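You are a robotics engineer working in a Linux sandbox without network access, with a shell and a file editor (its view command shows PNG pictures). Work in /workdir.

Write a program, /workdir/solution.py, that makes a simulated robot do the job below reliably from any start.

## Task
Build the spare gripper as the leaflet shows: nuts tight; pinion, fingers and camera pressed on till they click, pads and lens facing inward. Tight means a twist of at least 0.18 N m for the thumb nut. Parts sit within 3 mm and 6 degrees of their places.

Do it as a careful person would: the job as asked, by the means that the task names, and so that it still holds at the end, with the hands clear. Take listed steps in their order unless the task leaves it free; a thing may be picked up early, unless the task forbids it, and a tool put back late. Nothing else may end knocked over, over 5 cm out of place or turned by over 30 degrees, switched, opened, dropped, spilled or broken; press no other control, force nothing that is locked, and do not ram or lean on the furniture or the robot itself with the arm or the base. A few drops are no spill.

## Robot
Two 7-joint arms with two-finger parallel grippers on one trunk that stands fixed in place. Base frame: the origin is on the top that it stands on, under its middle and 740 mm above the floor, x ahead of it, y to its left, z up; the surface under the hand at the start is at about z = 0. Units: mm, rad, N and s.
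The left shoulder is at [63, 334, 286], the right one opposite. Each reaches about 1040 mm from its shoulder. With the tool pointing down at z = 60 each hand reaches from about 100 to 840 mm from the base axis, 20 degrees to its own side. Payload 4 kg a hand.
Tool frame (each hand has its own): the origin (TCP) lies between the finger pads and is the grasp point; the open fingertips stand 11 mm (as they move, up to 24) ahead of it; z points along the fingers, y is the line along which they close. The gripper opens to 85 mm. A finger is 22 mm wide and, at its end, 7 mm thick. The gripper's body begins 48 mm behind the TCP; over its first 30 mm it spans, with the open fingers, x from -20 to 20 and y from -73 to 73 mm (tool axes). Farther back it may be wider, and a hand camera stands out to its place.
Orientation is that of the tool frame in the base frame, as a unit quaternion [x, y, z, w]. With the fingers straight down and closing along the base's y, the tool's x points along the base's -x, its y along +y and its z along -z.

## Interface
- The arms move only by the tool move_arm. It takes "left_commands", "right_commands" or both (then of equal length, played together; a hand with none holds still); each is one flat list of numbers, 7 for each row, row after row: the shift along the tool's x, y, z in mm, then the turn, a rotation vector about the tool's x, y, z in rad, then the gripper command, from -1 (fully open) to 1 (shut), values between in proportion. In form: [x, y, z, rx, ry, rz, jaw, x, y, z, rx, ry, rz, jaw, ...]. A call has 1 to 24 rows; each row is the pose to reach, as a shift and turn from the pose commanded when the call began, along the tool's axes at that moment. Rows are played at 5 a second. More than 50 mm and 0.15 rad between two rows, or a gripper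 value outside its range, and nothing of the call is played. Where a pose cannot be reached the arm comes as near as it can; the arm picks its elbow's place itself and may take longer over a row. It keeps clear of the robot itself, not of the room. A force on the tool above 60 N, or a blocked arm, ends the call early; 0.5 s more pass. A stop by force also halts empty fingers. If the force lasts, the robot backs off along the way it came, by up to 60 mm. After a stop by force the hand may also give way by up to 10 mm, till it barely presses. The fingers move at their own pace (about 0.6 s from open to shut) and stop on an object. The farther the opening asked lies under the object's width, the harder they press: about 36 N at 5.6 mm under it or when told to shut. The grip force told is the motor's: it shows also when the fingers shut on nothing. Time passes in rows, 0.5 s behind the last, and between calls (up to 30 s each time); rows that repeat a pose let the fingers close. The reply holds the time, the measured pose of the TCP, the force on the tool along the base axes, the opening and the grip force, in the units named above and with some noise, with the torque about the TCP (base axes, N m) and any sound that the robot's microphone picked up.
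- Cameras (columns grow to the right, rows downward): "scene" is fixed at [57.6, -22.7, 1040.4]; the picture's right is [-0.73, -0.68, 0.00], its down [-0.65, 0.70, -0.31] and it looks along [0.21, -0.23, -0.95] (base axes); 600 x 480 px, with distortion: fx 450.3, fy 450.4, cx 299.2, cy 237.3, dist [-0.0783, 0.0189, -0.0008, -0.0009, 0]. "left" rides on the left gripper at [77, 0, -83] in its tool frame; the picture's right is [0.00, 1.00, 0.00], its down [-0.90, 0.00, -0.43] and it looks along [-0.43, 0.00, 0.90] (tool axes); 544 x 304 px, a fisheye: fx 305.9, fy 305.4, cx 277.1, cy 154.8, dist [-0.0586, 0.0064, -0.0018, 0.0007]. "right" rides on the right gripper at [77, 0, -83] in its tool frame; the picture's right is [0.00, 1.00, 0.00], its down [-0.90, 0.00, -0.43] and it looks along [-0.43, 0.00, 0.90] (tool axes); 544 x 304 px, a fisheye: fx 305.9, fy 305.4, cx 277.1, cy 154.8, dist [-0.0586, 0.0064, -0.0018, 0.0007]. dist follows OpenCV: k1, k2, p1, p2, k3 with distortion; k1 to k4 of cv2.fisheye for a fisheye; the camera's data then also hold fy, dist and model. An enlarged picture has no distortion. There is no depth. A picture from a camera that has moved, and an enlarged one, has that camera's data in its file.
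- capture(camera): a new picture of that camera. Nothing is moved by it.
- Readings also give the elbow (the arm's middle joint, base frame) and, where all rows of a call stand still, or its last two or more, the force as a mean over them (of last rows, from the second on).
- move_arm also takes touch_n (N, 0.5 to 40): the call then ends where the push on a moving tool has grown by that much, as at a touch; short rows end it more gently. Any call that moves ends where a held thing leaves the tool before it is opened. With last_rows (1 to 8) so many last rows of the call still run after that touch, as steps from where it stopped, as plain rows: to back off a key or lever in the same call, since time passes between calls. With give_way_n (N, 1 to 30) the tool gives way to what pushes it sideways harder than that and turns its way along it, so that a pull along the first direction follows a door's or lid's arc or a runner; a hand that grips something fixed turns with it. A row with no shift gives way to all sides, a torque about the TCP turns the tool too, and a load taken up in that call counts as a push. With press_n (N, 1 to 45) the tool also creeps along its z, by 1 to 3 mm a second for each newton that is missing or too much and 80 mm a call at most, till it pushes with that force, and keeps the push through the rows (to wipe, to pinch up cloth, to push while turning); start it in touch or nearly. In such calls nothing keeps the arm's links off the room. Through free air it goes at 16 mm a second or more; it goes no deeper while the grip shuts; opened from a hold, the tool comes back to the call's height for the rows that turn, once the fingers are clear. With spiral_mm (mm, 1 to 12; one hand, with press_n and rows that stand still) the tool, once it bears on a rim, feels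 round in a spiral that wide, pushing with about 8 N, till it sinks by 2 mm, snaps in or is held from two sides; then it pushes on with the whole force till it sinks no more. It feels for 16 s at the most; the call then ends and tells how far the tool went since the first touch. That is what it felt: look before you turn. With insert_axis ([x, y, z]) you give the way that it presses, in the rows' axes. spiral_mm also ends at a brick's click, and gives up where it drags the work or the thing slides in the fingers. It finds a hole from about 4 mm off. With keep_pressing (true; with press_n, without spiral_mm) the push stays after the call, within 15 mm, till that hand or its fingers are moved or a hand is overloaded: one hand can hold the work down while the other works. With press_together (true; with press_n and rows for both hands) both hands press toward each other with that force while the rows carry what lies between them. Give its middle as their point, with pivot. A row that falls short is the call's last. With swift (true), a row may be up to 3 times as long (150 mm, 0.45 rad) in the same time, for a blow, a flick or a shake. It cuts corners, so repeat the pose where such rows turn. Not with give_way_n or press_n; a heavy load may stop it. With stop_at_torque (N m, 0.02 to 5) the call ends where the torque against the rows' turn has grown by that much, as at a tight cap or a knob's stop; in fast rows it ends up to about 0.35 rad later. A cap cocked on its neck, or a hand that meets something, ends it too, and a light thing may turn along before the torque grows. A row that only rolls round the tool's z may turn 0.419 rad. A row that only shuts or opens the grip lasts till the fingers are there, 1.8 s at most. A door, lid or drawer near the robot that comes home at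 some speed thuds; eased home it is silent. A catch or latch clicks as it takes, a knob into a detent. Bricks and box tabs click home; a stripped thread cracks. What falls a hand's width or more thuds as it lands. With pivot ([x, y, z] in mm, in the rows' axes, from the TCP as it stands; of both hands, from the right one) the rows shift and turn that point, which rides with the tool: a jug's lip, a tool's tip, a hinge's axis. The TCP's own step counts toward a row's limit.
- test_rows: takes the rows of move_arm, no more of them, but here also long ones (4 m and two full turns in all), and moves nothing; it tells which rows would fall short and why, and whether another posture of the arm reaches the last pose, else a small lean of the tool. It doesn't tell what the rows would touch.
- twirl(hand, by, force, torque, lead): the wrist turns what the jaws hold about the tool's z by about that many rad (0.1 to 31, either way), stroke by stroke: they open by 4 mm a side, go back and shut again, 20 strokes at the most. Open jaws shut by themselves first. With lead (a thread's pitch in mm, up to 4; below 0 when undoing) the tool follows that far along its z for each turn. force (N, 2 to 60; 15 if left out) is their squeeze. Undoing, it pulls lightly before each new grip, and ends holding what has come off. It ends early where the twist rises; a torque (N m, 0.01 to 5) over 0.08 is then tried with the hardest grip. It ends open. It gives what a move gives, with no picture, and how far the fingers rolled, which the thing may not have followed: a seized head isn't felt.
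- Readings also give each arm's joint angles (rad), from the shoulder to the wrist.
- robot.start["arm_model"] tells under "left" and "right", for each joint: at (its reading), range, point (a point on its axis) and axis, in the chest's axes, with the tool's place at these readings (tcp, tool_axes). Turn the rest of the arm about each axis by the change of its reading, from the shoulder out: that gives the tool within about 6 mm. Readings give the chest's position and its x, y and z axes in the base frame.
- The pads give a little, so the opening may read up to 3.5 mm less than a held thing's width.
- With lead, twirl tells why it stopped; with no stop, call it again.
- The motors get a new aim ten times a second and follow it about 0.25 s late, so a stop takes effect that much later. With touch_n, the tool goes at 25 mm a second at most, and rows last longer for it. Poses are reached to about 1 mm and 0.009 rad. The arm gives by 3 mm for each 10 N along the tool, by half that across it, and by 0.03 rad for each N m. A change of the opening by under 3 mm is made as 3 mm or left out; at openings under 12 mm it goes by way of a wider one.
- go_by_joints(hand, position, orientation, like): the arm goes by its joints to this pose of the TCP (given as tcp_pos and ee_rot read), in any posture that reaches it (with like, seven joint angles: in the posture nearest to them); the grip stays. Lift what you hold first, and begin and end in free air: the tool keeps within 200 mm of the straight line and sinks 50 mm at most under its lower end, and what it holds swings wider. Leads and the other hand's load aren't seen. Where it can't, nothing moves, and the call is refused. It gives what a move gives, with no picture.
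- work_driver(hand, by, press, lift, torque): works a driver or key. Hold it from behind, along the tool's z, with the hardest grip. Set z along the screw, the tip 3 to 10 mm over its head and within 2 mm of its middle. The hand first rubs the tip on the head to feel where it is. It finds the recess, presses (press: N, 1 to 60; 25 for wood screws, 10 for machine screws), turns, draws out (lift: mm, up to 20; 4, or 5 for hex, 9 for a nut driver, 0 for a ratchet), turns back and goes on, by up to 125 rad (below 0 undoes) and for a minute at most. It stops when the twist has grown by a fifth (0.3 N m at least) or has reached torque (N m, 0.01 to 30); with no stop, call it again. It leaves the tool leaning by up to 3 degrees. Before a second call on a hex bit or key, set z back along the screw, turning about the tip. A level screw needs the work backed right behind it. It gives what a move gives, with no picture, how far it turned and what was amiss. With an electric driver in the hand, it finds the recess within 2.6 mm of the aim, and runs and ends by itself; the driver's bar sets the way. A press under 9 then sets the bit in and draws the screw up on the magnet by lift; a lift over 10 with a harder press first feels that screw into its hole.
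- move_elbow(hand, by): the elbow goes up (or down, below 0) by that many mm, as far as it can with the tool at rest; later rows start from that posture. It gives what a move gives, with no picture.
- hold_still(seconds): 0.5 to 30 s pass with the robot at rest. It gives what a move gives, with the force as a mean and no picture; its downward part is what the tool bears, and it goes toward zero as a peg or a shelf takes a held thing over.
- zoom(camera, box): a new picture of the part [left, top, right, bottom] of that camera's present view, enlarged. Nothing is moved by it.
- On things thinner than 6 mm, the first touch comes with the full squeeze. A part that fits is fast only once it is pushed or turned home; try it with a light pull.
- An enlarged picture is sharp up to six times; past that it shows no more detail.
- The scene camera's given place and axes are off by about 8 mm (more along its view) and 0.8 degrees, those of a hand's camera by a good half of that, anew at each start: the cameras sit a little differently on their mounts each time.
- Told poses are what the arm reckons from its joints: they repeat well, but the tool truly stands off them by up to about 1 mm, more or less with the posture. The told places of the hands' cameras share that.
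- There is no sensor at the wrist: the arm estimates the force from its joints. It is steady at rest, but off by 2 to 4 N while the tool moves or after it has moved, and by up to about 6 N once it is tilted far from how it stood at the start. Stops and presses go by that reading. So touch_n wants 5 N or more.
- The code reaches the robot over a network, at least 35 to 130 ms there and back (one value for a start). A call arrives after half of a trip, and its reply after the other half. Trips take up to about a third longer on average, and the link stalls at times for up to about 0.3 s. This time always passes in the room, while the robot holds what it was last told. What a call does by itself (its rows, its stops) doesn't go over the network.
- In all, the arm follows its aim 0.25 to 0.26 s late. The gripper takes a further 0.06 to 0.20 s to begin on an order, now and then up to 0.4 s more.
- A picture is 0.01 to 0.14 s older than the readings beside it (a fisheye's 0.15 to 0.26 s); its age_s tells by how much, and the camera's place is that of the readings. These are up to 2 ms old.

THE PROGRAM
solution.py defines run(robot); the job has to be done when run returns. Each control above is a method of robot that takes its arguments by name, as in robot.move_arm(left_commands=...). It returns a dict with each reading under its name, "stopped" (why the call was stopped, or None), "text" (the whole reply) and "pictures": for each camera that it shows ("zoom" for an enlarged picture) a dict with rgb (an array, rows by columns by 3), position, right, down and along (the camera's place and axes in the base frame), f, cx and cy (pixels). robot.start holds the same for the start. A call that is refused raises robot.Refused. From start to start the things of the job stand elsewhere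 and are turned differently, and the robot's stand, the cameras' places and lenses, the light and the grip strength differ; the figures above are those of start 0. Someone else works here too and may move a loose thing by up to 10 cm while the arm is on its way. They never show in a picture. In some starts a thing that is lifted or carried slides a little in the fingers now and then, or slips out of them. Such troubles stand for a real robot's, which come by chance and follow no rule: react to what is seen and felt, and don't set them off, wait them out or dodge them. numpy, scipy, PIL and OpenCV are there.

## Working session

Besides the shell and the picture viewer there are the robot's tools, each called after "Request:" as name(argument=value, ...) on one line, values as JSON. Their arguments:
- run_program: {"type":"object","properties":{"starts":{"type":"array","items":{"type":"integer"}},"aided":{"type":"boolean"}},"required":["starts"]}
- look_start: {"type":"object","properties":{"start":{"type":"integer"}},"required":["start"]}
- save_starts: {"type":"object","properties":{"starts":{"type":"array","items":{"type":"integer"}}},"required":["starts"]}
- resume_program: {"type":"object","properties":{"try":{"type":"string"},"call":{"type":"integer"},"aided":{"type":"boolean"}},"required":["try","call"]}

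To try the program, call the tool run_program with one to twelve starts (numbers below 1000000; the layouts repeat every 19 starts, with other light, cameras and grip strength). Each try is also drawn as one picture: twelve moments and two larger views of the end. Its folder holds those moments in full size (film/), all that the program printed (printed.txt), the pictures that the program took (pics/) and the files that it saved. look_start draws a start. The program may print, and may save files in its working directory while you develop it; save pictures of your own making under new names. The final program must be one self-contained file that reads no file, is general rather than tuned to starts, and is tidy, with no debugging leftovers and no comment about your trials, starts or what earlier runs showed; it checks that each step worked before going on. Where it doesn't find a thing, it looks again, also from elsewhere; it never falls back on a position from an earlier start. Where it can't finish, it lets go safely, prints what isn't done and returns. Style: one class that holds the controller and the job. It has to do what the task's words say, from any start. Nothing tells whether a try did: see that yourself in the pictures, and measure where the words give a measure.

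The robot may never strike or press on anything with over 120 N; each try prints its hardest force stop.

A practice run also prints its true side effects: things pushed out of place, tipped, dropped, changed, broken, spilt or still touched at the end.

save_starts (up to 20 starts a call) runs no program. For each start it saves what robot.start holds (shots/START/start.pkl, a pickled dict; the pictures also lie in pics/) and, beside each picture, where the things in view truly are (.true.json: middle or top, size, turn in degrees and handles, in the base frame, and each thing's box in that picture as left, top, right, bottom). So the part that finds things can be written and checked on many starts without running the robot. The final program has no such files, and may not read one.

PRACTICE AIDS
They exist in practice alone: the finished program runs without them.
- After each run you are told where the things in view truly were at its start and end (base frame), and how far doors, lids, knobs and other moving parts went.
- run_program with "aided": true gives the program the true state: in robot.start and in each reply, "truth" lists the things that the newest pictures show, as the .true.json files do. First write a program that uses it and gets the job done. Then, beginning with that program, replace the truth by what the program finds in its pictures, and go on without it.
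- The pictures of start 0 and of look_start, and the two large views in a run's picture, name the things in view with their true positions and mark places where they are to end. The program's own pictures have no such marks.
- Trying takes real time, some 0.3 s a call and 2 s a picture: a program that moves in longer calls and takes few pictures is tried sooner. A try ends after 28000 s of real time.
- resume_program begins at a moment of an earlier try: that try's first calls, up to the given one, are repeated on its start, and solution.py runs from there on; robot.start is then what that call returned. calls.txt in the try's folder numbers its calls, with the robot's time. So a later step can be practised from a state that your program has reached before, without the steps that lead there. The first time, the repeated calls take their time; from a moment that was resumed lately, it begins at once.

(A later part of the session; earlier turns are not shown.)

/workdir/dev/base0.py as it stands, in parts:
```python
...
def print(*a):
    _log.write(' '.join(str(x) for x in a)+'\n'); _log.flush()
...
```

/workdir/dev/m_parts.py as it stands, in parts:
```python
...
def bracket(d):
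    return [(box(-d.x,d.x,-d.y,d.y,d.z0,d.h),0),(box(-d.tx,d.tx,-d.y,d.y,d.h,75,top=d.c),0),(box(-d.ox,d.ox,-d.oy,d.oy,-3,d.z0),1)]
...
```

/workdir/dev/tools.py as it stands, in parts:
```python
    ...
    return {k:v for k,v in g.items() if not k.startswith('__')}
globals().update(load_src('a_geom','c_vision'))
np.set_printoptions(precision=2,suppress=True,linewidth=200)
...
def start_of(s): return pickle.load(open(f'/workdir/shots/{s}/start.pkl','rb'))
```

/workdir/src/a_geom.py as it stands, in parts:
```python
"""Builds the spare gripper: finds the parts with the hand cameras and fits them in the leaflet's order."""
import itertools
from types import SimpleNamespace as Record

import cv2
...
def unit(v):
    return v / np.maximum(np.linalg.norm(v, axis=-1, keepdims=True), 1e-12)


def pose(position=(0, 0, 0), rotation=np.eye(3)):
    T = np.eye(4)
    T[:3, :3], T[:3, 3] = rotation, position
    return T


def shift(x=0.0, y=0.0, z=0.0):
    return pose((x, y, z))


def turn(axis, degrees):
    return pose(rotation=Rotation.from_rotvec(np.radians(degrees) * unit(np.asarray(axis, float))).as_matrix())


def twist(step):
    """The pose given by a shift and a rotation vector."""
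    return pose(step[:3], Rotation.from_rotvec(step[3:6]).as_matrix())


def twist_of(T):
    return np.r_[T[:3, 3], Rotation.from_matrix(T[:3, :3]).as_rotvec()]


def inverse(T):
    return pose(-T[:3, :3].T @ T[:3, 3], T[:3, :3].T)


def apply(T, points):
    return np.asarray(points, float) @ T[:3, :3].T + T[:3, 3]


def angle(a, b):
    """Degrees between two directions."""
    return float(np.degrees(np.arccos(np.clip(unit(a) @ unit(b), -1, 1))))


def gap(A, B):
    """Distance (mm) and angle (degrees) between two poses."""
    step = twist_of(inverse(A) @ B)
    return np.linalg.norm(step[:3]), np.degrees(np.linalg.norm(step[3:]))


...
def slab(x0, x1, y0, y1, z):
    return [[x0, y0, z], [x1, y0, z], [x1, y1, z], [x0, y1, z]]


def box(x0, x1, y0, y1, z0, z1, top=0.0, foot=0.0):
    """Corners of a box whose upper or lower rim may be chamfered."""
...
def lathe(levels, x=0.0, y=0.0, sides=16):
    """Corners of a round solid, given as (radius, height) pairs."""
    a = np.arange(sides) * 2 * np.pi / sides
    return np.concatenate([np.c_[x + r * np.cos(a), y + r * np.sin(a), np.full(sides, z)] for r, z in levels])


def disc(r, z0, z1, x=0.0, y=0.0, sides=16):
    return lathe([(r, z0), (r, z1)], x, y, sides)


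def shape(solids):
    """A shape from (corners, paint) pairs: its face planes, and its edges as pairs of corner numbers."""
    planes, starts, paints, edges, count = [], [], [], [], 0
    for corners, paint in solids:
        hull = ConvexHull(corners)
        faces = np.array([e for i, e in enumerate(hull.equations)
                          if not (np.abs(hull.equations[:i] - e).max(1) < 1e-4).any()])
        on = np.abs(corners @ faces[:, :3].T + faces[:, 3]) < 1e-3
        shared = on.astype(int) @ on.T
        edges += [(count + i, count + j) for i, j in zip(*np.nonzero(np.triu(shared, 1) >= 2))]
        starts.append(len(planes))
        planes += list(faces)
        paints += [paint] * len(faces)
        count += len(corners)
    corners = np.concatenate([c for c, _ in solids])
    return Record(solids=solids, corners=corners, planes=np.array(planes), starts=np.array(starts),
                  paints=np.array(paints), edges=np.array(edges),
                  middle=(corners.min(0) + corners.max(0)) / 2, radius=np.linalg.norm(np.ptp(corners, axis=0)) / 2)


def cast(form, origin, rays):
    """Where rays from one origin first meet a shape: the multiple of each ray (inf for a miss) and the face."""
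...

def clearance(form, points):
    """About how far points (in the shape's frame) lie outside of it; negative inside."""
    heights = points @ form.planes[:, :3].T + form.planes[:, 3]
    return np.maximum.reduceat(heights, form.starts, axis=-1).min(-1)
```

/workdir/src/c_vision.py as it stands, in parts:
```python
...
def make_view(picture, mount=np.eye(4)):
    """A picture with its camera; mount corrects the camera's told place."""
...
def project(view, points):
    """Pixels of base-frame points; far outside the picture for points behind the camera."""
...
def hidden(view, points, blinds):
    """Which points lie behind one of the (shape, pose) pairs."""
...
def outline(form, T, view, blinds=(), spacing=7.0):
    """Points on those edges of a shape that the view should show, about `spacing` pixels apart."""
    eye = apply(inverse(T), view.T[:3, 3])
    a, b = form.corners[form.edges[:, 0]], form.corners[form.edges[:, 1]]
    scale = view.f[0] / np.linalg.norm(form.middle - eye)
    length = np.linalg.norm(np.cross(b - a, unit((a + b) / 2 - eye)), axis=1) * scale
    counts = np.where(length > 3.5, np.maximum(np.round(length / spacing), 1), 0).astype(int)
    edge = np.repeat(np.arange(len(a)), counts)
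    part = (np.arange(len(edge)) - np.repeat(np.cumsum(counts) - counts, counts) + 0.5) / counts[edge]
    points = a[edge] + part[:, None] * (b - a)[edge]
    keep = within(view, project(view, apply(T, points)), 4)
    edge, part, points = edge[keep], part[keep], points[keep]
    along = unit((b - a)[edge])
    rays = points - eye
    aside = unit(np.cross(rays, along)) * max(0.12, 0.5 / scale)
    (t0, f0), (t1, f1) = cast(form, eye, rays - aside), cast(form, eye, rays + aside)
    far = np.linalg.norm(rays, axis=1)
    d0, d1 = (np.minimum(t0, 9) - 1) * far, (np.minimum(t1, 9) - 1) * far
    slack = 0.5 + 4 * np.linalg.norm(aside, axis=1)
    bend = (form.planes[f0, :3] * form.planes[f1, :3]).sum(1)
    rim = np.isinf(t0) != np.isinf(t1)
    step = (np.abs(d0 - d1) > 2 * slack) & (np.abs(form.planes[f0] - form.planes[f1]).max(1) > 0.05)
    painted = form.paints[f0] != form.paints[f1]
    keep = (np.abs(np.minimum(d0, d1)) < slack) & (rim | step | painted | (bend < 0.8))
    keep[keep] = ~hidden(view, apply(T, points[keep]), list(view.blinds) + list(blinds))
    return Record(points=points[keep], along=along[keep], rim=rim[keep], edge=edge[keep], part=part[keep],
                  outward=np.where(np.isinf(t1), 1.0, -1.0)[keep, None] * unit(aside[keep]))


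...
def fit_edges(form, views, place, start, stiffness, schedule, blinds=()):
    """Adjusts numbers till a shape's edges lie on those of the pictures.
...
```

```bash
cd /workdir && python - <<'E'
import re
s=open('src/a_geom.py').read()
s=s.replace("import itertools\n","import itertools\nfrom functools import lru_cache\n")
s=s.replace('''    corners = np.concatenate([c for c, _ in solids])
    return Record(solids=solids, corners=corners, planes=np.array(planes), starts=np.array(starts),
                  paints=np.array(paints), edges=np.array(edges),
                  middle=(corners.min(0) + corners.max(0)) / 2, radius=np.linalg.norm(np.ptp(corners, axis=0)) / 2)
''','''    corners = np.concatenate([c for c, _ in solids])
    beads = np.concatenate([np.linspace(a, b, 2 + int(np.linalg.norm(b - a) / 4)) for a, b in corners[np.array(edges)]])
    return Record(solids=solids, corners=corners, planes=np.array(planes), starts=np.array(starts),
                  paints=np.array(paints), edges=np.array(edges), beads=np.unique(beads.round(1), axis=0),
                  low=corners.min(0), high=corners.max(0), middle=(corners.min(0) + corners.max(0)) / 2,
                  radius=np.linalg.norm(np.ptp(corners, axis=0)) / 2)
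''')
s=s.replace('''def clearance(form, points):
    """About how far points (in the shape's frame) lie outside of it; negative inside."""
    heights = points @ form.planes[:, :3].T + form.planes[:, 3]
    return np.maximum.reduceat(heights, form.starts, axis=-1).min(-1)
''','''def clearance(form, T, points, enough):
    """How far points lie outside of a shape at pose T, at least; negative inside, and rough beyond `enough`."""
    local = (points - T[:3, 3]) @ T[:3, :3]
    room = np.linalg.norm(local - np.clip(local, form.low, form.high), axis=-1)
    near = room < enough
    if near.any():
        heights = form.planes[:, :3] @ local[near].T + form.planes[:, 3:]
        faces = np.maximum.reduceat(heights, form.starts, axis=0).min(0)
        room[near] = np.where(room[near] > 0, np.maximum(room[near], faces), faces)
    return room


def apart(form, T, things, enough=6.0):
    """The narrowest gap between a shape at pose T and the things, up to `enough`."""
    least = enough
    for thing in things:
        if np.linalg.norm(apply(T, form.middle) - apply(thing.T, thing.form.middle)) < form.radius + thing.form.radius:
            least = min(least, clearance(thing.form, thing.T, apply(T, form.beads), enough).min(),
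                        clearance(form, T, apply(thing.T, thing.form.beads), enough).min())
    return least
''')
open('src/a_geom.py','w').write(s)
E
cat > src/b_models.py <<'E'
# ---------------------------------------------------------------- the kit
# The housing's frame: origin on the table under the motor's axis, x along the racks, y toward the bracket.

HALF = turn(Z, 180)
OVER = turn(X, 180)


def moved(T, solids):
    return [(apply(T, corners), paint) for corners, paint in solids]


def doubled(solids):
    """Solids together with their copies half a turn round z."""
    return solids + moved(HALF, solids)


def hold(centre, across, width, depths):
    """A place to grip: the axis that the jaws close along, and how far past the centre their tips may go."""
    return Record(T=pose(centre, np.c_[np.cross(across, -Z if across[2] == 0 else X), across,
                                       -Z if across[2] == 0 else X]), width=width, depths=depths)


def kind(name, solids, holds, alike=(np.eye(4),), body=None):
    """A kind of part; alike lists the turns that leave it the same, body is a plainer shape for keeping clear."""
    return Record(name=name, look=shape(solids), form=shape(body or solids), holds=holds, alike=list(alike))


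def wheel(count, height):
    return [turn(Z, 360 * k / count) @ flip for flip in (np.eye(4), shift(z=height) @ OVER) for k in range(count)]


STUD_X, SOCKET_Y, MAT_TOP = 74.4, 60.2, 6.0
HOUSING = shape([(c, "metal") for c in (
    box(-94.6, 94.6, -49.2, 74.3, MAT_TOP, 16), box(-22.9, 22.9, -28, 28, 16, 21.8),
    box(-17.9, -12.5, 51.3, 69.2, 16, 39.8), box(12.5, 17.9, 51.3, 69.2, 16, 39.8),
    box(-12.5, 12.5, 51.3, 55.8, 16, 39.8), box(-12.5, 12.5, 64.7, 69.2, 16, 39.8))] + doubled([(c, "metal") for c in (
        box(22.9, 86, -28, 28, 16, 60), box(48.8, 86, -28, 28, 60, 70.2), box(22.5, 49.9, 24, 28, 60, 70.2, top=1),
        box(22.5, 49.9, -28, -24, 60, 70.2, top=1), box(22.5, 49.9, -13, -7.55, 60, 67.2, top=1),
        box(-22.9, 22.9, 15.5, 20.6, 21.8, 28.7, top=1), lathe([(3, 70.2), (3, 85.5), (2, 86.5)], x=STUD_X))]))

MOTOR = kind("motor", [(box(-22, 22, -15, 15, 0, 36, foot=1.3), "dark"), (disc(7, 36, 38), "steel"),
                       (lathe([(3, 38), (3, 45.5), (2, 46.5)]), "steel")]
             + doubled([(box(-17, 17, 15, 15.05, 13.5, 25.5), "label")]),
             [hold((x, 0, 24), Y, 30, (9, 3)) for x in (0, -9, 9)] + [hold((0, 0, 20), X, 44, (9, 3))],
             [np.eye(4), HALF])
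TOOTH = np.array([[x, y, z] for z in (0, 9) for x, y in ((11.1, -1.45), (11.1, 1.45), (13.1, 0.53), (13.1, -0.53))])
PINION = kind("pinion", [(disc(11.4, 0, 9, sides=20), "brass"), (disc(3.15, -0.03, 9.03), "hole")]
              + [(apply(turn(Z, 18 * k), TOOTH), "brass") for k in range(20)],
              [hold((0, 0, 4.5), Y, 26, (3, 1.5, 0, -1.5))], wheel(20, 9), [(disc(13, 0, 9, sides=20), "brass")])
RACK = kind("rack", [(box(-8, 76, -23.5, -13, 0, 8.5), "cream"), (box(-8, 8, -13, 7.1, 0, 8.5), "cream"),
                     (box(-6, 6, -6, 6, 8.5, 31.5, top=1.5), "cream")],
            [hold((0, 0, 21), axis, 12, (9, 6, 3)) for axis in (Y, X)] + [hold((36, -18.2, 4.2), Y, 11, (3, 1, -1))])
COVER = kind("cover", [(box(-86, 86, -28, 28, 0, 5), "dark")]
             + doubled([(disc(3.8, -0.03, 5.03, x=STUD_X), "hole"), (box(20.5, 48, -7.1, 7.1, -0.03, 5.03), "hole")]),
             [hold((0, 0, 2.5), Y, 56, (7, 4, 1.2, -0.5))], wheel(2, 5))
NUT = kind("nut", [(disc(13, 0, 16, sides=12), "grey"), (disc(3.2, -0.03, 16.03), "hole")],
           [hold((0, 0, 8), apply(turn(Z, 15), Y), 25.1, (6, 4, 2, 0))], wheel(12, 16))
FINGER = kind("finger", [(box(-11, 11, -11, 11, 0, 21), "orange"), (box(9, 12, -8.4, 8.4, 35.8, 66.7), "dark"),
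                         (np.array(slab(-11, 9, -8.85, 8.85, 21) + slab(1.9, 9, -8.85, 8.85, 67.6)), "orange")],
              [hold((3, 0, 46), Y, 17.7, (13, 6))] + [hold((0, 0, 13), axis, 22, (7, 4, 1)) for axis in (X, Y)])
BRACKET = kind("bracket", [(box(-12, 12, -4, 4, 0, 65), "blue"), (box(-6, 6, -4, 4, 65, 75, top=1.2), "blue")],
               [hold((0, 0, 52), X, 24, (12, 2.5, 0)), hold((0, 0, 52), Y, 8, (12,))], [np.eye(4), HALF])
CAMERA = kind("camera", [(box(-19, 19, -12, 12, 0, 30), "grey"),
                         (apply(shift(z=17.8) @ turn(X, 90), disc(9.1, 12, 17, sides=24)), "dark")],
              [hold((0, 0, 16), X, 38, (9, 4)), hold((0, 0, 15), Z, 30, (9, 4))])

BRACKET_HOME = shift(240, 20.5, 9)
MAT = (-290, 290, -87, 133)
BENCH = [shape([(c, "bench")]) for c in (
    box(-1200, 600, -400, 600, -60, 0), box(*MAT, 0, MAT_TOP), box(222, 258, 7.5, 33.5, MAT_TOP, 24),
    box(-1200, 660, 570, 630, 0, 1500), box(590, 650, -900, 630, 0, 1500),
    box(-700, -352, -76, 128, 0, 152), box(-835, -405, 350, 560, 0, 270))]
LEAFLET = shape([(np.array(slab(-210, 210, -97, 97, 0) + slab(-210, 210, 36, 42, 266)), "paper")])


# ---------------------------------------------------------------- the robot's shape

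def tip(width):
    """How far the fingertips stand ahead of the TCP at an opening."""
    return np.sqrt(57.15 ** 2 - (width / 2 - 5.5) ** 2) - 32.8


def pad_solids(width):
    rim = [(s * x, z + tip(width)) for x, z in ((11, -37.5), (11, -3), (10.1, -0.9), (8, 0)) for s in (1, -1)]
    return [(np.array([[x, width / 2 + y, z] for y in sides for x, z in rim]), paint)
            for sides, paint in (((0, 1.55), "dark"), ((1.55, 6.6), "steel"))]


@lru_cache(maxsize=None)
def hand_shape(width):
    """The hand in the tool's frame, at an opening."""
    y, z, out = width / 2, tip(width), 63 + width / 8.5
    links = slab(-14, 14, y + 2, y + 18, z - 38) + slab(-14, 14, y + 2, y + 31, z - 44)
    links += slab(-19, 19, 10, out, -65) + slab(-19, 19, 10, out, -88)
    return shape(doubled(pad_solids(width) + [(box(-7.5, 7.5, y + 6, y + 13.5, z - 40, z - 6), "dark"),
                                              (np.array(links), "dark")])
                 + [(c, "dark") for c in (box(-20, 20, -40, 40, -100, -46), disc(40, -230, -85, sides=10),
                                          box(-56, -32, -18, 18, -118, -80), box(62, 97, -15, 15, -115, -78),
                                          box(35, 80, -46, 46, -165, -138))])


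MAST = [shape([(c, "robot")]) for c in (
    disc(52, 0, 88, sides=12), box(-115, 72, -35, 35, 86, 112),
    np.array(slab(-22, 22, -22, 22, 105) + slab(-240, -196, -22, 22, 980)), box(-260, 120, -70, 70, 960, 1150))]
CAMERA_TURN = Rotation.from_euler("xyz", (-25.5, 0, 90), degrees=True).as_matrix()
CAMERA_PLACE = pose((77, 0, -82.5), CAMERA_TURN)


E
cat > src/d_arm.py <<'E'
# ---------------------------------------------------------------- arm kinematics

# Balls that cover an arm: (link, height over the shoulder with the arm straight up, radius), then the hand's.
ARM_BALLS = [(2, h, 50) for h in (150, 220, 290, 355)] + [(3, 421, 62)] + [(4, h, 48) for h in (490, 555, 620, 680)]
ARM_BALLS += [(5, 735, 54), (6, 790, 48)]
HAND_BALLS = [(0, 0, -215, 47), (0, 0, -165, 44), (0, 0, -120, 42), (0, 0, -75, 42), (-44, 0, -99, 28),
              (80, 0, -98, 28), (0, 0, 6, 21)]
HAND_BALLS += [(x, s * y, z, r) for s in (1, -1) for x, y, z, r in
               ((58, 25, -151, 33), (0, 46, -72, 30), (0, 50, -38, 26), (0, 46, -4, 19), (0, 22, 6, 21))]
SWIVELS = np.radians([0, -12, 12, -25, 25, -40, 40, -58, 58])


def make_arm(model, chest):
    """An arm's joints as they lie when it stands straight up."""
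    points, axes, T = [], [], chest
    for point, axis, reading in zip(model["point"], model["axis"], model["at"]):
        points.append(apply(T, point))
        axes.append(unit(T[:3, :3] @ axis))
        T = T @ shift(*point) @ turn(axis, -np.degrees(reading)) @ shift(*-np.array(point))
    points, axes = np.array(points), np.array(axes)
    tool = T @ pose(model["tcp"], Rotation.from_matrix(np.array(model["tool_axes"]).T).as_matrix())
    spins = np.array([np.cross(np.eye(3), axis) for axis in axes])
    heights = points[:, 2]
    balls = [(link, [*points[link, :2], heights[1] + height], r) for link, height, r in ARM_BALLS]
    balls += [(6, apply(tool, ball[:3]), ball[3]) for ball in HAND_BALLS]
    return Record(points=points, spins=spins, signs=np.sign(axes.sum(1)), limits=np.array(model["range"]),
                  tool=shift(*-points[6]) @ tool, shoulder=np.r_[points[0, :2], heights[1]],
                  upper=heights[3] - heights[1], fore=heights[5] - heights[3], hand=tool[2, 3] - heights[5],
                  links=np.array([b[0] for b in balls]), radii=np.array([b[2] for b in balls], float),
                  balls=np.array([b[1] - points[b[0]] for b in balls]))


def link_poses(arm, q):
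    """The poses of the seven links for rows of joint angles."""
    sin, cos = np.sin(q)[..., None, None], np.cos(q)[..., None, None]
    T = np.tile(np.eye(4), (len(q), 7, 1, 1))
    T[..., :3, :3] += sin * arm.spins + (1 - cos) * (arm.spins @ arm.spins)
    T[..., :3, 3] = np.diff(arm.points, axis=0, prepend=np.zeros((1, 3)))
    for i in range(1, 7):
        T[:, i] = T[:, i - 1] @ T[:, i]
    return T


def tool_poses(arm, q):
    return link_poses(arm, q)[:, 6] @ arm.tool


def ball_centres(arm, q):
    T = link_poses(arm, q)[:, arm.links]
    return (T[..., :3, :3] @ arm.balls[..., None])[..., 0] + T[..., :3, 3]


def three_angles(R, sign):
    """Turns about z, y and z that make up the rotations; sign is that of the middle one."""
    return np.c_[np.arctan2(sign * R[:, 1, 2], sign * R[:, 0, 2]), sign * np.arccos(np.clip(R[:, 2, 2], -1, 1)),
                 np.arctan2(sign * R[:, 2, 1], -sign * R[:, 2, 0])]


def postures(arm, T, margin=0.1):
    """Joint angles that reach a tool pose, one row for each place of the elbow and way of shoulder and wrist."""
    swivel, shoulder, wrist = np.array(list(itertools.product(SWIVELS, (1, -1), (1, -1)))).T
    reach = np.tile(T[:3, 3] - arm.hand * T[:3, 2] - arm.shoulder, (len(swivel), 1))
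    if not 200 < np.linalg.norm(reach[0]) < arm.upper + arm.fore:
        return np.zeros((0, 7))
    for _ in range(3):
        far, along = np.linalg.norm(reach, axis=1, keepdims=True), unit(reach)
        up = unit(Z - along[:, 2:] * along)
        out = np.cos(swivel)[:, None] * up + np.sin(swivel)[:, None] * np.cross(along, up)
        cos = np.clip((arm.upper ** 2 + far ** 2 - arm.fore ** 2) / (2 * arm.upper * far), -1, 0.9999)
        upper = cos * along + np.sqrt(1 - cos ** 2) * out
        fore, hinge = unit(reach - arm.upper * upper), np.cross(out, along)
        frames = [np.stack([np.cross(hinge, link), hinge, link], 2) for link in (upper, fore)]
        left_over = frames[1].transpose(0, 2, 1) @ T[:3, :3] @ arm.tool[:3, :3].T
        q = arm.signs * np.c_[three_angles(frames[0], shoulder), np.arccos(np.clip((upper * fore).sum(1), -1, 1)),
                              three_angles(left_over, wrist)]
        miss = T[:3, 3] - tool_poses(arm, q)[:, :3, 3]
        reach = reach + miss
    inside = ((q > arm.limits[:, 0] + margin * LIMIT_SHARE) & (q < arm.limits[:, 1] - margin * LIMIT_SHARE)).all(1)
    good = inside & (np.linalg.norm(miss, axis=1) < 4) & (q[:, 3] > 0.3)
    return np.c_[q, swivel][good]


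LIMIT_SHARE = np.array([1, 1, 1, 0.4, 1, 0.7, 1])


E
cd dev && sed -i "s/load_src('a_geom','c_vision')/load_src('a_geom','b_models','c_vision','d_arm')/" tools.py && cat > t6.py <<'E'
import time; t=time.time()
from tools import *
print('load',time.time()-t)
for s in (0,3):
  S=start_of(s)
  for h in ('left','right'):
    arm=make_arm(S['arm_model'][h],pose(S['chest position'],np.array(S['chest axes']).T))
    T=pose(S[h+'_tcp_pos'],Rotation.from_quat(S[h+'_ee_rot']).as_matrix()); q=np.array([S[h+'_joint angles']])
    print(gap(tool_poses(arm,q)[0],T),arm.signs,arm.upper,arm.fore,arm.hand)
    t=time.time(); Q=postures(arm,T); print(len(Q),time.time()-t,max(gap(P,T) for P in tool_poses(arm,Q[:,:7])),q,Q[np.abs(Q[:,:7]-q).sum(1).argmin()])
hs=hand_shape(38); print(len(hs.beads),len(hs.planes),len(HOUSING.beads),len(HOUSING.planes))
th=[Record(form=HOUSING,T=np.eye(4))]+[Record(form=b,T=np.eye(4)) for b in BENCH]
t=time.time(); print(apart(hs,shift(z=60)@OVER,th),time.time()-t)
E
python t6.py
```

```text
load 0.395435094833374
(np.float64(0.38305289187165636), np.float64(0.058755505313449405)) [-1.  1.  1.  1.  1.  1.  1.] 420.7568196031621 314.3512278045538 309.50011902830215
29 0.0008432865142822266 (np.float64(0.03246375130051354), np.float64(0.017635238938275077)) [[ 0.64  0.59 -0.24  0.85  0.13  1.71  2.32]] [ 0.62  0.6  -0.3   0.85  0.17  1.72  2.3  -0.21]
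(np.float64(0.5063831309655238), np.float64(0.0878774554476698)) [ 1.  1. -1.  1. -1.  1. -1.] 420.76463211793015 314.4170818641469 309.5000665503003
25 0.0007715225219726562 (np.float64(0.24412657730157125), np.float64(0.011213799331092818)) [[-0.24  0.07  0.37  1.6  -0.02  1.48 -2.53]] [-0.58  0.07 -0.    1.59 -0.    1.48 -2.56  0.  ]
(np.float64(0.750180154285629), np.float64(0.15563955588537226)) [-1.  1.  1.  1.  1.  1.  1.] 420.8133627591576 314.3148677281305 309.4999927573929
29 0.0007236003875732422 (np.float64(0.03254676138806429), np.float64(0.021325416595199487)) [[ 0.63  0.57 -0.21  0.89  0.11  1.7   2.35]] [ 0.59  0.58 -0.31  0.89  0.17  1.7   2.31 -0.21]
(np.float64(0.49462716677956026), np.float64(0.06610257458959448)) [ 1.  1. -1.  1. -1.  1. -1.] 420.7402495402797 314.3941448500526 309.5000242292364
29 0.0007014274597167969 (np.float64(0.0304408308259986), np.float64(0.019003155294683795)) [[-0.93  0.43  0.5   1.37 -0.2   1.4  -1.71]] [-0.98  0.42  0.43  1.37 -0.17  1.39 -1.73 -0.21]
1852 114 1816 208
6.0 0.0018172264099121094
```

```bash
cd /workdir && python - <<'E'
s=open('src/d_arm.py').read()
s=s.replace('''LIMIT_SHARE = np.array([1, 1, 1, 0.4, 1, 0.7, 1])


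''','')
s=s.replace('''SWIVELS = np.radians([0, -12, 12, -25, 25, -40, 40, -58, 58])
''','''SWIVELS = np.radians([0, -12, 12, -25, 25, -40, 40, -58, 58])
JOINT_MARGIN = np.array([0.12, 0.1, 0.12, 0.035, 0.12, 0.07, 0.14])
''')
s=s.replace("def postures(arm, T, margin=0.1):","def postures(arm, T):")
s=s.replace('''    inside = ((q > arm.limits[:, 0] + margin * LIMIT_SHARE) & (q < arm.limits[:, 1] - margin * LIMIT_SHARE)).all(1)
    good = inside & (np.linalg.norm(miss, axis=1) < 4) & (q[:, 3] > 0.3)
    return np.c_[q, swivel][good]
''','''    return q[(slack(arm, q) > 0).all(1) & (np.linalg.norm(miss, axis=1) < 4) & (q[:, 3] > 0.3)]


def slack(arm, q):
    """How far each joint may still turn."""
    return np.minimum(q - arm.limits[:, 0], arm.limits[:, 1] - q) - JOINT_MARGIN


def strain(arm, q):
    """How awkward postures are: near a joint's end, with the elbow aside, or with the wrist straight or turned over."""
    links = link_poses(arm, q)
    near_end = np.maximum(1 - slack(arm, q) / (4 * JOINT_MARGIN), 0) ** 2
    return (1.5 * near_end.sum(1) + 2 * np.abs(links[:, 3, 2, 1]) + 0.25 * np.abs(q[:, [2, 4]]).sum(1)
            + 4 * np.maximum(0.5 - np.abs(q[:, 5]), 0) + 3 * np.maximum(0.7 - q[:, 3], 0))
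''')
s=s.replace('"""Joint angles that reach a tool pose, one row for each place of the elbow and way of shoulder and wrist."""','"""Rows of joint angles that reach a tool pose: each place of the elbow, each way of shoulder and wrist."""')
s=s.replace("slack = 0.5","slack = 0.5")
s=s.replace("def slack(","def leeway(").replace("slack(arm","leeway(arm")
open('src/d_arm.py','w').write(s)
E
cat > src/e_job.py <<'E'
# ---------------------------------------------------------------- grips

@lru_cache(maxsize=None)
def grips(name):
    """The ways to hold a kind of part: the tool's pose in the part's frame, the width, and a cost."""
    part, found = Record(form=KINDS[name].form, T=np.eye(4)), []
    for order, place in enumerate(KINDS[name].holds):
        for (rank, depth), pitch in itertools.product(enumerate(place.depths), np.arange(-180, 180, 7.5)):
            for side in (np.eye(4), HALF):
                T = place.T @ turn(Y, pitch) @ shift(z=depth - tip(place.width)) @ side
                if apart(hand_shape(place.width + 4), T, [part]) > 0.5:
                    found.append(Record(T=T, width=place.width, cost=0.3 * order + 0.4 * rank))
    return found


def lean(T):
    """Degrees by which a tool leans from pointing straight down."""
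    return float(np.degrees(np.arccos(np.clip(-T[2, 2], -1, 1))))


def upward(T):
    """The direction nearest to straight up in which open jaws slide off what stands between them."""
    return unit(Z - T[2, 1] * T[:3, 1])


KINDS = {k.name: k for k in (MOTOR, PINION, RACK, COVER, NUT, FINGER, BRACKET, CAMERA)}
HANDS = ("left", "right")
OTHER = {"left": "right", "right": "left"}
OPEN = 85.0
MARGIN = 14.0


class GripperBuilder:
    """Controls both arms and builds the gripper. A step that goes wrong raises RuntimeError and is tried anew."""

    def __init__(self, robot):
        self.robot = robot
        self.now = dict(robot.start)
        chest = pose(self.now["chest position"], np.array(self.now["chest axes"]).T)
        self.arms = {hand: make_arm(self.now["arm_model"][hand], chest) for hand in HANDS}
        self.aim = {hand: self.tool(hand) for hand in HANDS}
        self.opening = dict.fromkeys(HANDS, OPEN)
        self.lenses = {hand: make_view(self.now["pictures"][hand]) for hand in HANDS}
        self.told_mount = {hand: inverse(self.tool(hand)) @ self.lenses[hand].told for hand in HANDS}
        self.mount = dict.fromkeys(HANDS, CAMERA_PLACE)
        self.stand = [Record(form=form, T=np.eye(4)) for form in MAST]
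        self.stand += [Record(form=shape([(disc(50, 0, 215, sides=12), "robot"), (disc(64, 215, 340, sides=12), "robot")]),
                              T=shift(*arm.shoulder[:2])) for arm in self.arms.values()]
        self.fixed = [Record(form=shape([(box(-900, 1100, -1100, 1100, 0, 265), "unknown")]), T=np.eye(4))]
        self.parts = []
        self.housing = None
        self.rest = {}
        self.hand = "right"
        self.load = None
        self.heard = ""
        self.chance = np.random.default_rng(0)

    # ------------------------------------------------------------ readings and plain moves

    def call(self, control, **arguments):
        try:
            reply = getattr(self.robot, control)(**arguments)
        except self.robot.Refused as refusal:
            raise RuntimeError(f"{control} was refused: {refusal}") from None
        self.now.update(reply)
        self.heard += reply["text"]
        return reply

    def tool(self, hand=None):
        hand = hand or self.hand
        return pose(self.now[hand + "_tcp_pos"], Rotation.from_quat(self.now[hand + "_ee_rot"]).as_matrix())

    def joints(self, hand=None):
        return np.array(self.now[(hand or self.hand) + "_joint angles"])

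    def width(self):
        return self.now[self.hand + "_width"]

    def rows(self, poses):
        """The rows that lead the working hand through poses."""
        back, jaw = inverse(self.aim[self.hand]), 1 - 2 * self.opening[self.hand] / OPEN
        return {self.hand + "_commands": [float(v) for T in poses for v in (*twist_of(back @ T), jaw)]}

    def play(self, poses, **options):
        """Plays poses as one call; tells whether the hand came to the last one."""
        reply = self.call("move_arm", **self.rows(poses), **options)
        far, turned = gap(self.tool(), poses[-1])
        arrived = not reply["stopped"] and far < 2.5 and turned < 1.5
        self.aim[self.hand] = poses[-1] if arrived and "press_n" not in options else self.tool()
        return arrived

    def line(self, goal, step):
        """Poses along the straight line to a goal."""
        start = self.aim[self.hand]
        whole = twist_of(inverse(start) @ goal)
        count = int(max(np.linalg.norm(whole[:3]) / step, np.linalg.norm(whole[3:]) / 0.12)) + 1
        return [start @ twist(whole * k / count) for k in range(1, count + 1)]

    def glide(self, goal, step=25.0, **options):
        """Moves the tool straight to a pose; tells whether it came there."""
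        poses = self.line(goal, step)
        return all(self.play(poses[k:k + 24], **options) for k in range(0, len(poses), 24))

    def set_jaws(self, opening):
        self.opening[self.hand] = float(np.clip(opening, 0, OPEN))
        self.call("move_arm", **self.rows([self.aim[self.hand]]))

    # ------------------------------------------------------------ keeping clear

    def things(self, *without):
        """All that stands on the bench, as far as it is known."""
        skipped = without + ((self.load.part,) if self.load else ())
        return self.fixed + [part for part in self.parts if not any(part is other for other in skipped)]

    def room(self, hand, q, things, load=None, whole=True):
        """For rows of joint angles, the narrowest gap round the arm; only with `whole` is the hand held off things."""
        arm, other = self.arms[hand], OTHER[hand]
        centres, radii = ball_centres(arm, q), arm.radii
        if load:
            carried = apply(inverse(load.grip), load.part.form.balls[:, :3])
            T = tool_poses(arm, q)
            centres = np.concatenate([centres, carried @ T[:, :3, :3].transpose(0, 2, 1) + T[:, None, :3, 3]], 1)
            radii = np.r_[radii, load.part.form.balls[:, 3]]
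        gaps = np.full(centres.shape[:2], 80.0)
        for group, part in ((things, slice(0, None if whole else len(ARM_BALLS))), (self.stand[:-2], slice(None)),
                            (self.stand[-2:], slice(3, None if whole else len(ARM_BALLS) + 6))):
            for thing in group:
                gaps[:, part] = np.minimum(gaps[:, part], clearance(thing.form, thing.T, centres[:, part], 110)
                                           - radii[part] + (0 if whole or group is things else 8))
        others = ball_centres(self.arms[other], self.rest.get(other, self.joints(other))[None])[0]
        between = np.linalg.norm(centres[:, :, None] - others, axis=3) - radii[:, None] - arm.radii - 15
        own = np.linalg.norm(centres[:, 9:, None] - centres[:, None, :2], axis=3) - radii[9:, None] - radii[:2]
        return np.minimum(gaps.min(1), np.minimum(between.min((1, 2)), own.min((1, 2))))

    def route(self, hand, goal):
        """Postures through which an arm goes to a goal on straight lines of its joints."""
        arm, start, things = self.arms[hand], self.joints(hand), self.things()
        load = self.load if hand == self.hand else None
        need = min(MARGIN, self.room(hand, np.array([start, goal]), things, load).min() - 2)

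        def free(a, b):
            q = np.linspace(a, b, 3 + int(np.abs(b - a) @ [18, 18, 14, 14, 9, 9, 3]))
            return all(self.room(hand, q[k::4], things, load).min() > need for k in range(min(4, len(q))))

        if free(start, goal):
            return [goal]
        from_start, to_goal = [], []
        for spread in (0.2, 0.35, 0.5, 0.8, 1.2):
            vias = start + (goal - start) * self.chance.random((150, 1)) + spread * self.chance.normal(size=(150, 7))
            vias = vias[(leeway(arm, vias) > 0).all(1) & (vias[:, 3] > 0.4)]
            vias = vias[(self.room(hand, vias, things, load) > 2 * MARGIN) & (tool_poses(arm, vias)[:, 2, 2] < 0)]
            for via in sorted(vias, key=lambda v: np.linalg.norm(v - start) + np.linalg.norm(v - goal))[:25]:
                first, second = free(start, via), free(via, goal)
                if first and second:
                    return [via, goal]
                from_start += [via] * first
                to_goal += [via] * second
            for a, b in sorted(itertools.product(from_start, to_goal), key=lambda p: np.linalg.norm(p[0] - p[1]))[:30]:
                if free(a, b):
                    return [a, b, goal]
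        raise RuntimeError(f"no free way for the {hand} arm")

    def swing(self, hand, goal, T=None):
        """Turns an arm's joints to a posture, in pieces where the tool would stray far from the straight line."""
        start, arm = self.joints(hand), self.arms[hand]
        poses = tool_poses(arm, np.linspace(start, goal, 13))
        track, T = poses[:, :3, 3], poses[-1] if T is None else T
        stray = np.linalg.norm(track - np.linspace(track[0], track[-1], 13), axis=1).max()
        if stray > 130 or track[:, 2].min() < track[[0, -1], 2].min() - 30:
            self.swing(hand, (start + goal) / 2)
            self.swing(hand, goal, T)
            return
        reply = self.call("go_by_joints", hand=hand, position=T[:3, 3].tolist(), like=goal.tolist(),
                          orientation=Rotation.from_matrix(T[:3, :3]).as_quat().tolist())
        arrived = not reply["stopped"] and gap(self.tool(hand), T)[0] < 3
        self.aim[hand] = T if arrived else self.tool(hand)
        if not arrived:
            raise RuntimeError(f"the {hand} arm was stopped on its way: {reply['stopped']}")

    def travel(self, hand, goal, T=None):
        """Takes an arm to a posture round all that is known, after the other arm has gone to its rest."""
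        other = OTHER[hand]
        if other in self.rest and np.abs(self.joints(other) - self.rest[other]).max() > 0.3:
            rests, self.rest = self.rest, {}
            try:
                self.travel(other, rests[other])
            finally:
                self.rest = rests
        self.hand = hand
        *vias, goal = self.route(hand, goal)
        for via in vias:
            self.swing(hand, via)
        self.swing(hand, goal, T)

    def effort(self, hand, q):
        """What it costs to take an arm to each of these postures."""
        turning = np.abs(q - self.joints(hand)) * [1, 1, 1, 1, 1, 1, 0.5]
        return strain(self.arms[hand], q) + 0.4 * turning.max(1) + 1.5 * (hand != self.hand)

    def choose_rests(self):
        """Picks a posture for each idle arm, high and turned away from the work."""
        rests = {}
        for hand, arm in self.arms.items():
            spots = [shift(*arm.shoulder[:2], 520) @ turn(Z, azimuth) @ shift(x=reach) @ OVER
                     for azimuth in range(-150, 151, 15) for reach in (150, 260)]
            q = np.concatenate([postures(arm, T) for T in spots])
            centres = ball_centres(arm, q)[..., :2]
            off_work = np.linalg.norm(centres - self.housing.T[:2, 3], axis=2)[:, 4:].min(1)
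            off_other = np.linalg.norm(centres - self.arms[OTHER[hand]].shoulder[:2], axis=2).min(1)
            cost = strain(arm, q) - np.minimum(off_work, 520) / 80 - np.minimum(off_other, 620) / 80
            rests[hand] = q[np.where(self.room(hand, q, self.things()) > 40, cost, np.inf).argmin()]
        self.rest = rests

    # ------------------------------------------------------------ pictures

    def shoot(self, points=None, border=6.0):
        """A picture of the working hand's camera, enlarged round points if they are given."""
        hand, lens = self.hand, self.lenses[self.hand]
        if points is None:
            picture = self.call("capture", camera=hand)["pictures"][hand]
        else:
            lens.T = self.tool() @ self.mount[hand]
            pixels = np.clip(project(lens, points), 0, lens.size)
            half = np.clip(np.ptp(pixels, axis=0).max() / 2 + border, 46, lens.size[1] / 2)
            centre = np.clip((pixels.min(0) + pixels.max(0)) / 2, half, lens.size - half)
            corners = np.r_[centre - half, centre + half].round().tolist()
            picture = self.call("zoom", camera=hand, box=corners)["pictures"]["zoom"]
        view = make_view(picture)
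        view.tool = pose(self.tool()[:3, 3], view.told[:3, :3] @ CAMERA_TURN.T)
        view.T = view.tool @ self.mount[hand]
        view.width = self.width()
        view.blinds = [(hand_shape(round(self.width())), view.tool)]
        return view

    def calibrate(self, hand):
        """Finds the camera's true place on the hand from pictures of the hand's own pads."""
        self.hand, sights = hand, []
        for opening, groups in ((25, [(0, 1)]), (55, [(0, 1)]), (OPEN, [(0,), (1,)])):
            self.set_jaws(opening)
            self.call("hold_still", seconds=0.5)
            pad = shape(pad_solids(self.width()))
            for group in groups:
                sides = [(np.eye(4), HALF)[k] for k in group]
                tips = [apply(side, pad.corners[pad.corners[:, 2] > 0]) for side in sides]
                view = self.shoot(apply(self.tool(), np.concatenate(tips)), 30)
                sights += [Record(**{**vars(view), "blinds": [], "pad": side @ shift(y=view.width / 2, z=tip(view.width))})
                           for side in sides]
        pad = shape(moved(shift(y=-5.5, z=-tip(11)), pad_solids(11)))
        stiffness = 1 / np.array([5, 5, 5, 0.012, 0.012, 0.012]) ** 2
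        fits = [fit_edges(pad, sights, lambda s, view: (view.pad, CAMERA_PLACE @ twist(s)), start, stiffness,
                          (4, 2, 1, 0.6, 0.4, 0.3))
                for start in np.r_[np.zeros((1, 6)), 3.5 * np.eye(6)[:3], -3.5 * np.eye(6)[:3]]]
        step, share, _ = max(fits, key=lambda fit: fit[1])
        self.mount[hand] = CAMERA_PLACE @ twist(step)
        return share

    def go_look(self, points, distance, earlier=(), without=()):
        """Takes a hand to where its camera has a free view of points, from another side than the earlier views."""
        target, things, choices = points.mean(0), self.things(), []
        blinds = [(thing.form, thing.T) for thing in self.things(*without) + self.stand]
        for yaw, (pitch, roll) in itertools.product(range(0, 360, 30), LOOKS):
            R = turn(Z, yaw) @ turn(Y, pitch) @ turn(X, roll) @ OVER
            for far in (distance, 1.5 * distance):
                T = shift(*target) @ R @ shift(*-apply(CAMERA_PLACE, [0, -0.04 * far, far]))
                eye = T @ CAMERA_PLACE
                alike = max([1 - angle(eye[:3, 2], target - view.T[:3, 3]) / 50 for view in earlier] + [0])
                choices.append((12 * alike + 2 * (far > distance) + abs(angle(eye[:3, 2], -Z) - 30) / 25, T))
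        best = Record(cost=np.inf)
        for cost, T in sorted(choices, key=lambda choice: choice[0]):
            if cost > best.cost:
                break
            cost += 12 * hidden(Record(T=T @ CAMERA_PLACE), points, blinds).mean()
            for hand in [self.hand] if self.load else HANDS:
                q = postures(self.arms[hand], T)
                q = q[cost + self.effort(hand, q) < best.cost]
                q = q[self.room(hand, q, things, self.load) > MARGIN + 6] if len(q) else q
                if len(q):
                    costs = cost + self.effort(hand, q)
                    best = Record(cost=costs.min(), hand=hand, q=q[costs.argmin()], T=T)
        if best.cost == np.inf:
            raise RuntimeError("no place to look from")
        self.travel(best.hand, best.q, best.T)

    def blinds(self, *without):
        return [(thing.form, thing.T) for thing in self.things(*without) + self.stand if thing.form.radius < 200]

    # ------------------------------------------------------------ planning a grip

    def access(self, hand, T, grip, part, spread):
        """How a hand comes to a tool pose from above: the pose it hovers at, its posture there, and a cost."""
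        arm, up, things = self.arms[hand], upward(T), self.things(part)
        low = postures(arm, T)
        if not len(low):
            return None
        near = [thing for thing in things + self.stand if clearance(thing.form, thing.T, T[None, :3, 3], 0)[0] < 280]
        narrowest = apart(hand_shape(grip.width), T, near)
        for height in (0, 12, 30, 55):
            narrowest = min(narrowest, apart(hand_shape(grip.width + spread), shift(*height * up) @ T, near) + 0.5)
            if narrowest < 1:
                return None
        low = low[self.room(hand, low, things, whole=False) > 8]
        for height in (55, 75, 100, 130) if len(low) else ():
            hover = shift(*height * up) @ T
            q = postures(arm, hover)
            if not len(q):
                break
            change = np.abs(q[:, None] - low).max(2)
            cost = np.where(change < 0.35 + height / 120, strain(arm, low) + change, np.inf).min(1)
            q, cost = q[cost < np.inf], cost[cost < np.inf]
            free = self.room(hand, q, things, Record(part=part, grip=grip.T)) > MARGIN + 2 if len(q) else []
            if np.any(free):
                q, cost = q[free], cost[free] / 2 + strain(arm, q[free]) / 2 + 0.3 * max(4 - narrowest, 0)
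                return Record(T=T, hover=hover, q=q, costs=cost, cost=cost.min())
        return None

    def transfer(self, part, source, target, steepness, known):
        """The cheapest way for one hand to take a part from one pose to another, or None."""
        def ends(hand, number, place, spread, weight):
            key = (hand, number, place.tobytes(), spread)
            if key not in known:
                grip, found = grips(part.kind.name)[number], []
                for same in part.kind.alike:
                    T = place @ same @ grip.T
                    way = self.access(hand, T, grip, part, spread) if lean(T) < 62 else None
                    if way:
                        found.append(Record(**vars(way), same=same, total=way.cost + weight * lean(T)))
                known[key] = found
            return known[key]

        def least_lean(place, grip):
            return min(lean(place @ same @ grip.T) for same in part.kind.alike)

        options = []
        for number, grip in enumerate(grips(part.kind.name)):
            leans = least_lean(source, grip), least_lean(target, grip)
            if max(leans) < 62:
                options.append((grip.cost + 0.03 * leans[0] + steepness * leans[1], number, grip))
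        best = None
        for bound, number, grip in sorted(options, key=lambda option: option[0]):
            if best and bound + 1.0 > best.cost:
                break
            for hand in HANDS:
                puts = ends(hand, number, target, 7, steepness)
                for take, put in itertools.product(ends(hand, number, source, 12, 0.03) if puts else (), puts):
                    turned = gap(take.T, put.T)[1] / 150
                    cost = grip.cost + take.total + put.total + turned + 0.7 * (hand != self.hand)
                    if not best or cost < best.cost:
                        best = Record(cost=cost, hand=hand, grip=grip, take=take, put=put, target=target)
        return best

    def hover(self, hand, way):
        """Goes to where a way down begins, and makes sure that the arm can follow it."""
        q = way.q[(way.costs + self.effort(hand, way.q) - strain(self.arms[hand], way.q)).argmin()]
        self.travel(hand, q, way.hover)
        if any("fall short" in key for key in self.call("test_rows", **self.rows(self.line(way.T, 25)))):
            raise RuntimeError("the arm cannot follow the way down")

E
python - <<'E'
s=open('/workdir/src/a_geom.py').read()
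s=s.replace('''    return Record(solids=solids,''','''    low, high = corners.min(0), corners.max(0)
    return Record(solids=solids,''')
s=s.replace('''low=corners.min(0), high=corners.max(0), middle=(corners.min(0) + corners.max(0)) / 2,
                  radius=np.linalg.norm(np.ptp(corners, axis=0)) / 2)''','''low=low, high=high, middle=(low + high) / 2, radius=np.linalg.norm(high - low) / 2)''')
open('/workdir/src/a_geom.py','w').write(s)
s=open('/workdir/src/b_models.py').read()
s=s.replace('''    return Record(name=name, look=shape(solids), form=shape(body or solids), holds=holds, alike=list(alike))''',
'''    form = shape(body or solids)
    counts = np.ceil((form.high - form.low) / 29)
    cell = (form.high - form.low) / counts
    balls = form.low + cell * (np.array(list(np.ndindex(*counts.astype(int)))) + 0.5)
    return Record(name=name, look=shape(solids), form=form, holds=holds, alike=list(alike), balls=balls,
                  ball_radius=np.linalg.norm(cell) / 2)''')
open('/workdir/src/b_models.py','w').write(s)
s=open('/workdir/src/e_job.py').read()
s=s.replace("load.part.form.balls[:, :3]","load.part.kind.balls").replace("radii = np.r_[radii, load.part.form.balls[:, 3]]","radii = np.r_[radii, np.full(len(carried), load.part.kind.ball_radius)]")
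s=s.replace("MARGIN = 14.0\n","MARGIN = 14.0\nLOOKS = ((0, 0), (-25, 0), (20, 0), (-50, 0), (-10, 28), (-10, -28))\n")
open('/workdir/src/e_job.py','w').write(s)
E
cd dev; python -c "
from tools import *
for p in (0,-25,20):
  R=turn(Y,p)@OVER@CAMERA_PLACE; print(p,R[:3,2],angle(R[:3,2],-Z))
"
```

```text
0 [-0.43 -0.   -0.9 ] 25.499999999999996
-25 [-0.01 -0.   -1.  ] 0.49999999999986244
20 [-0.71 -0.   -0.7 ] 45.5
```

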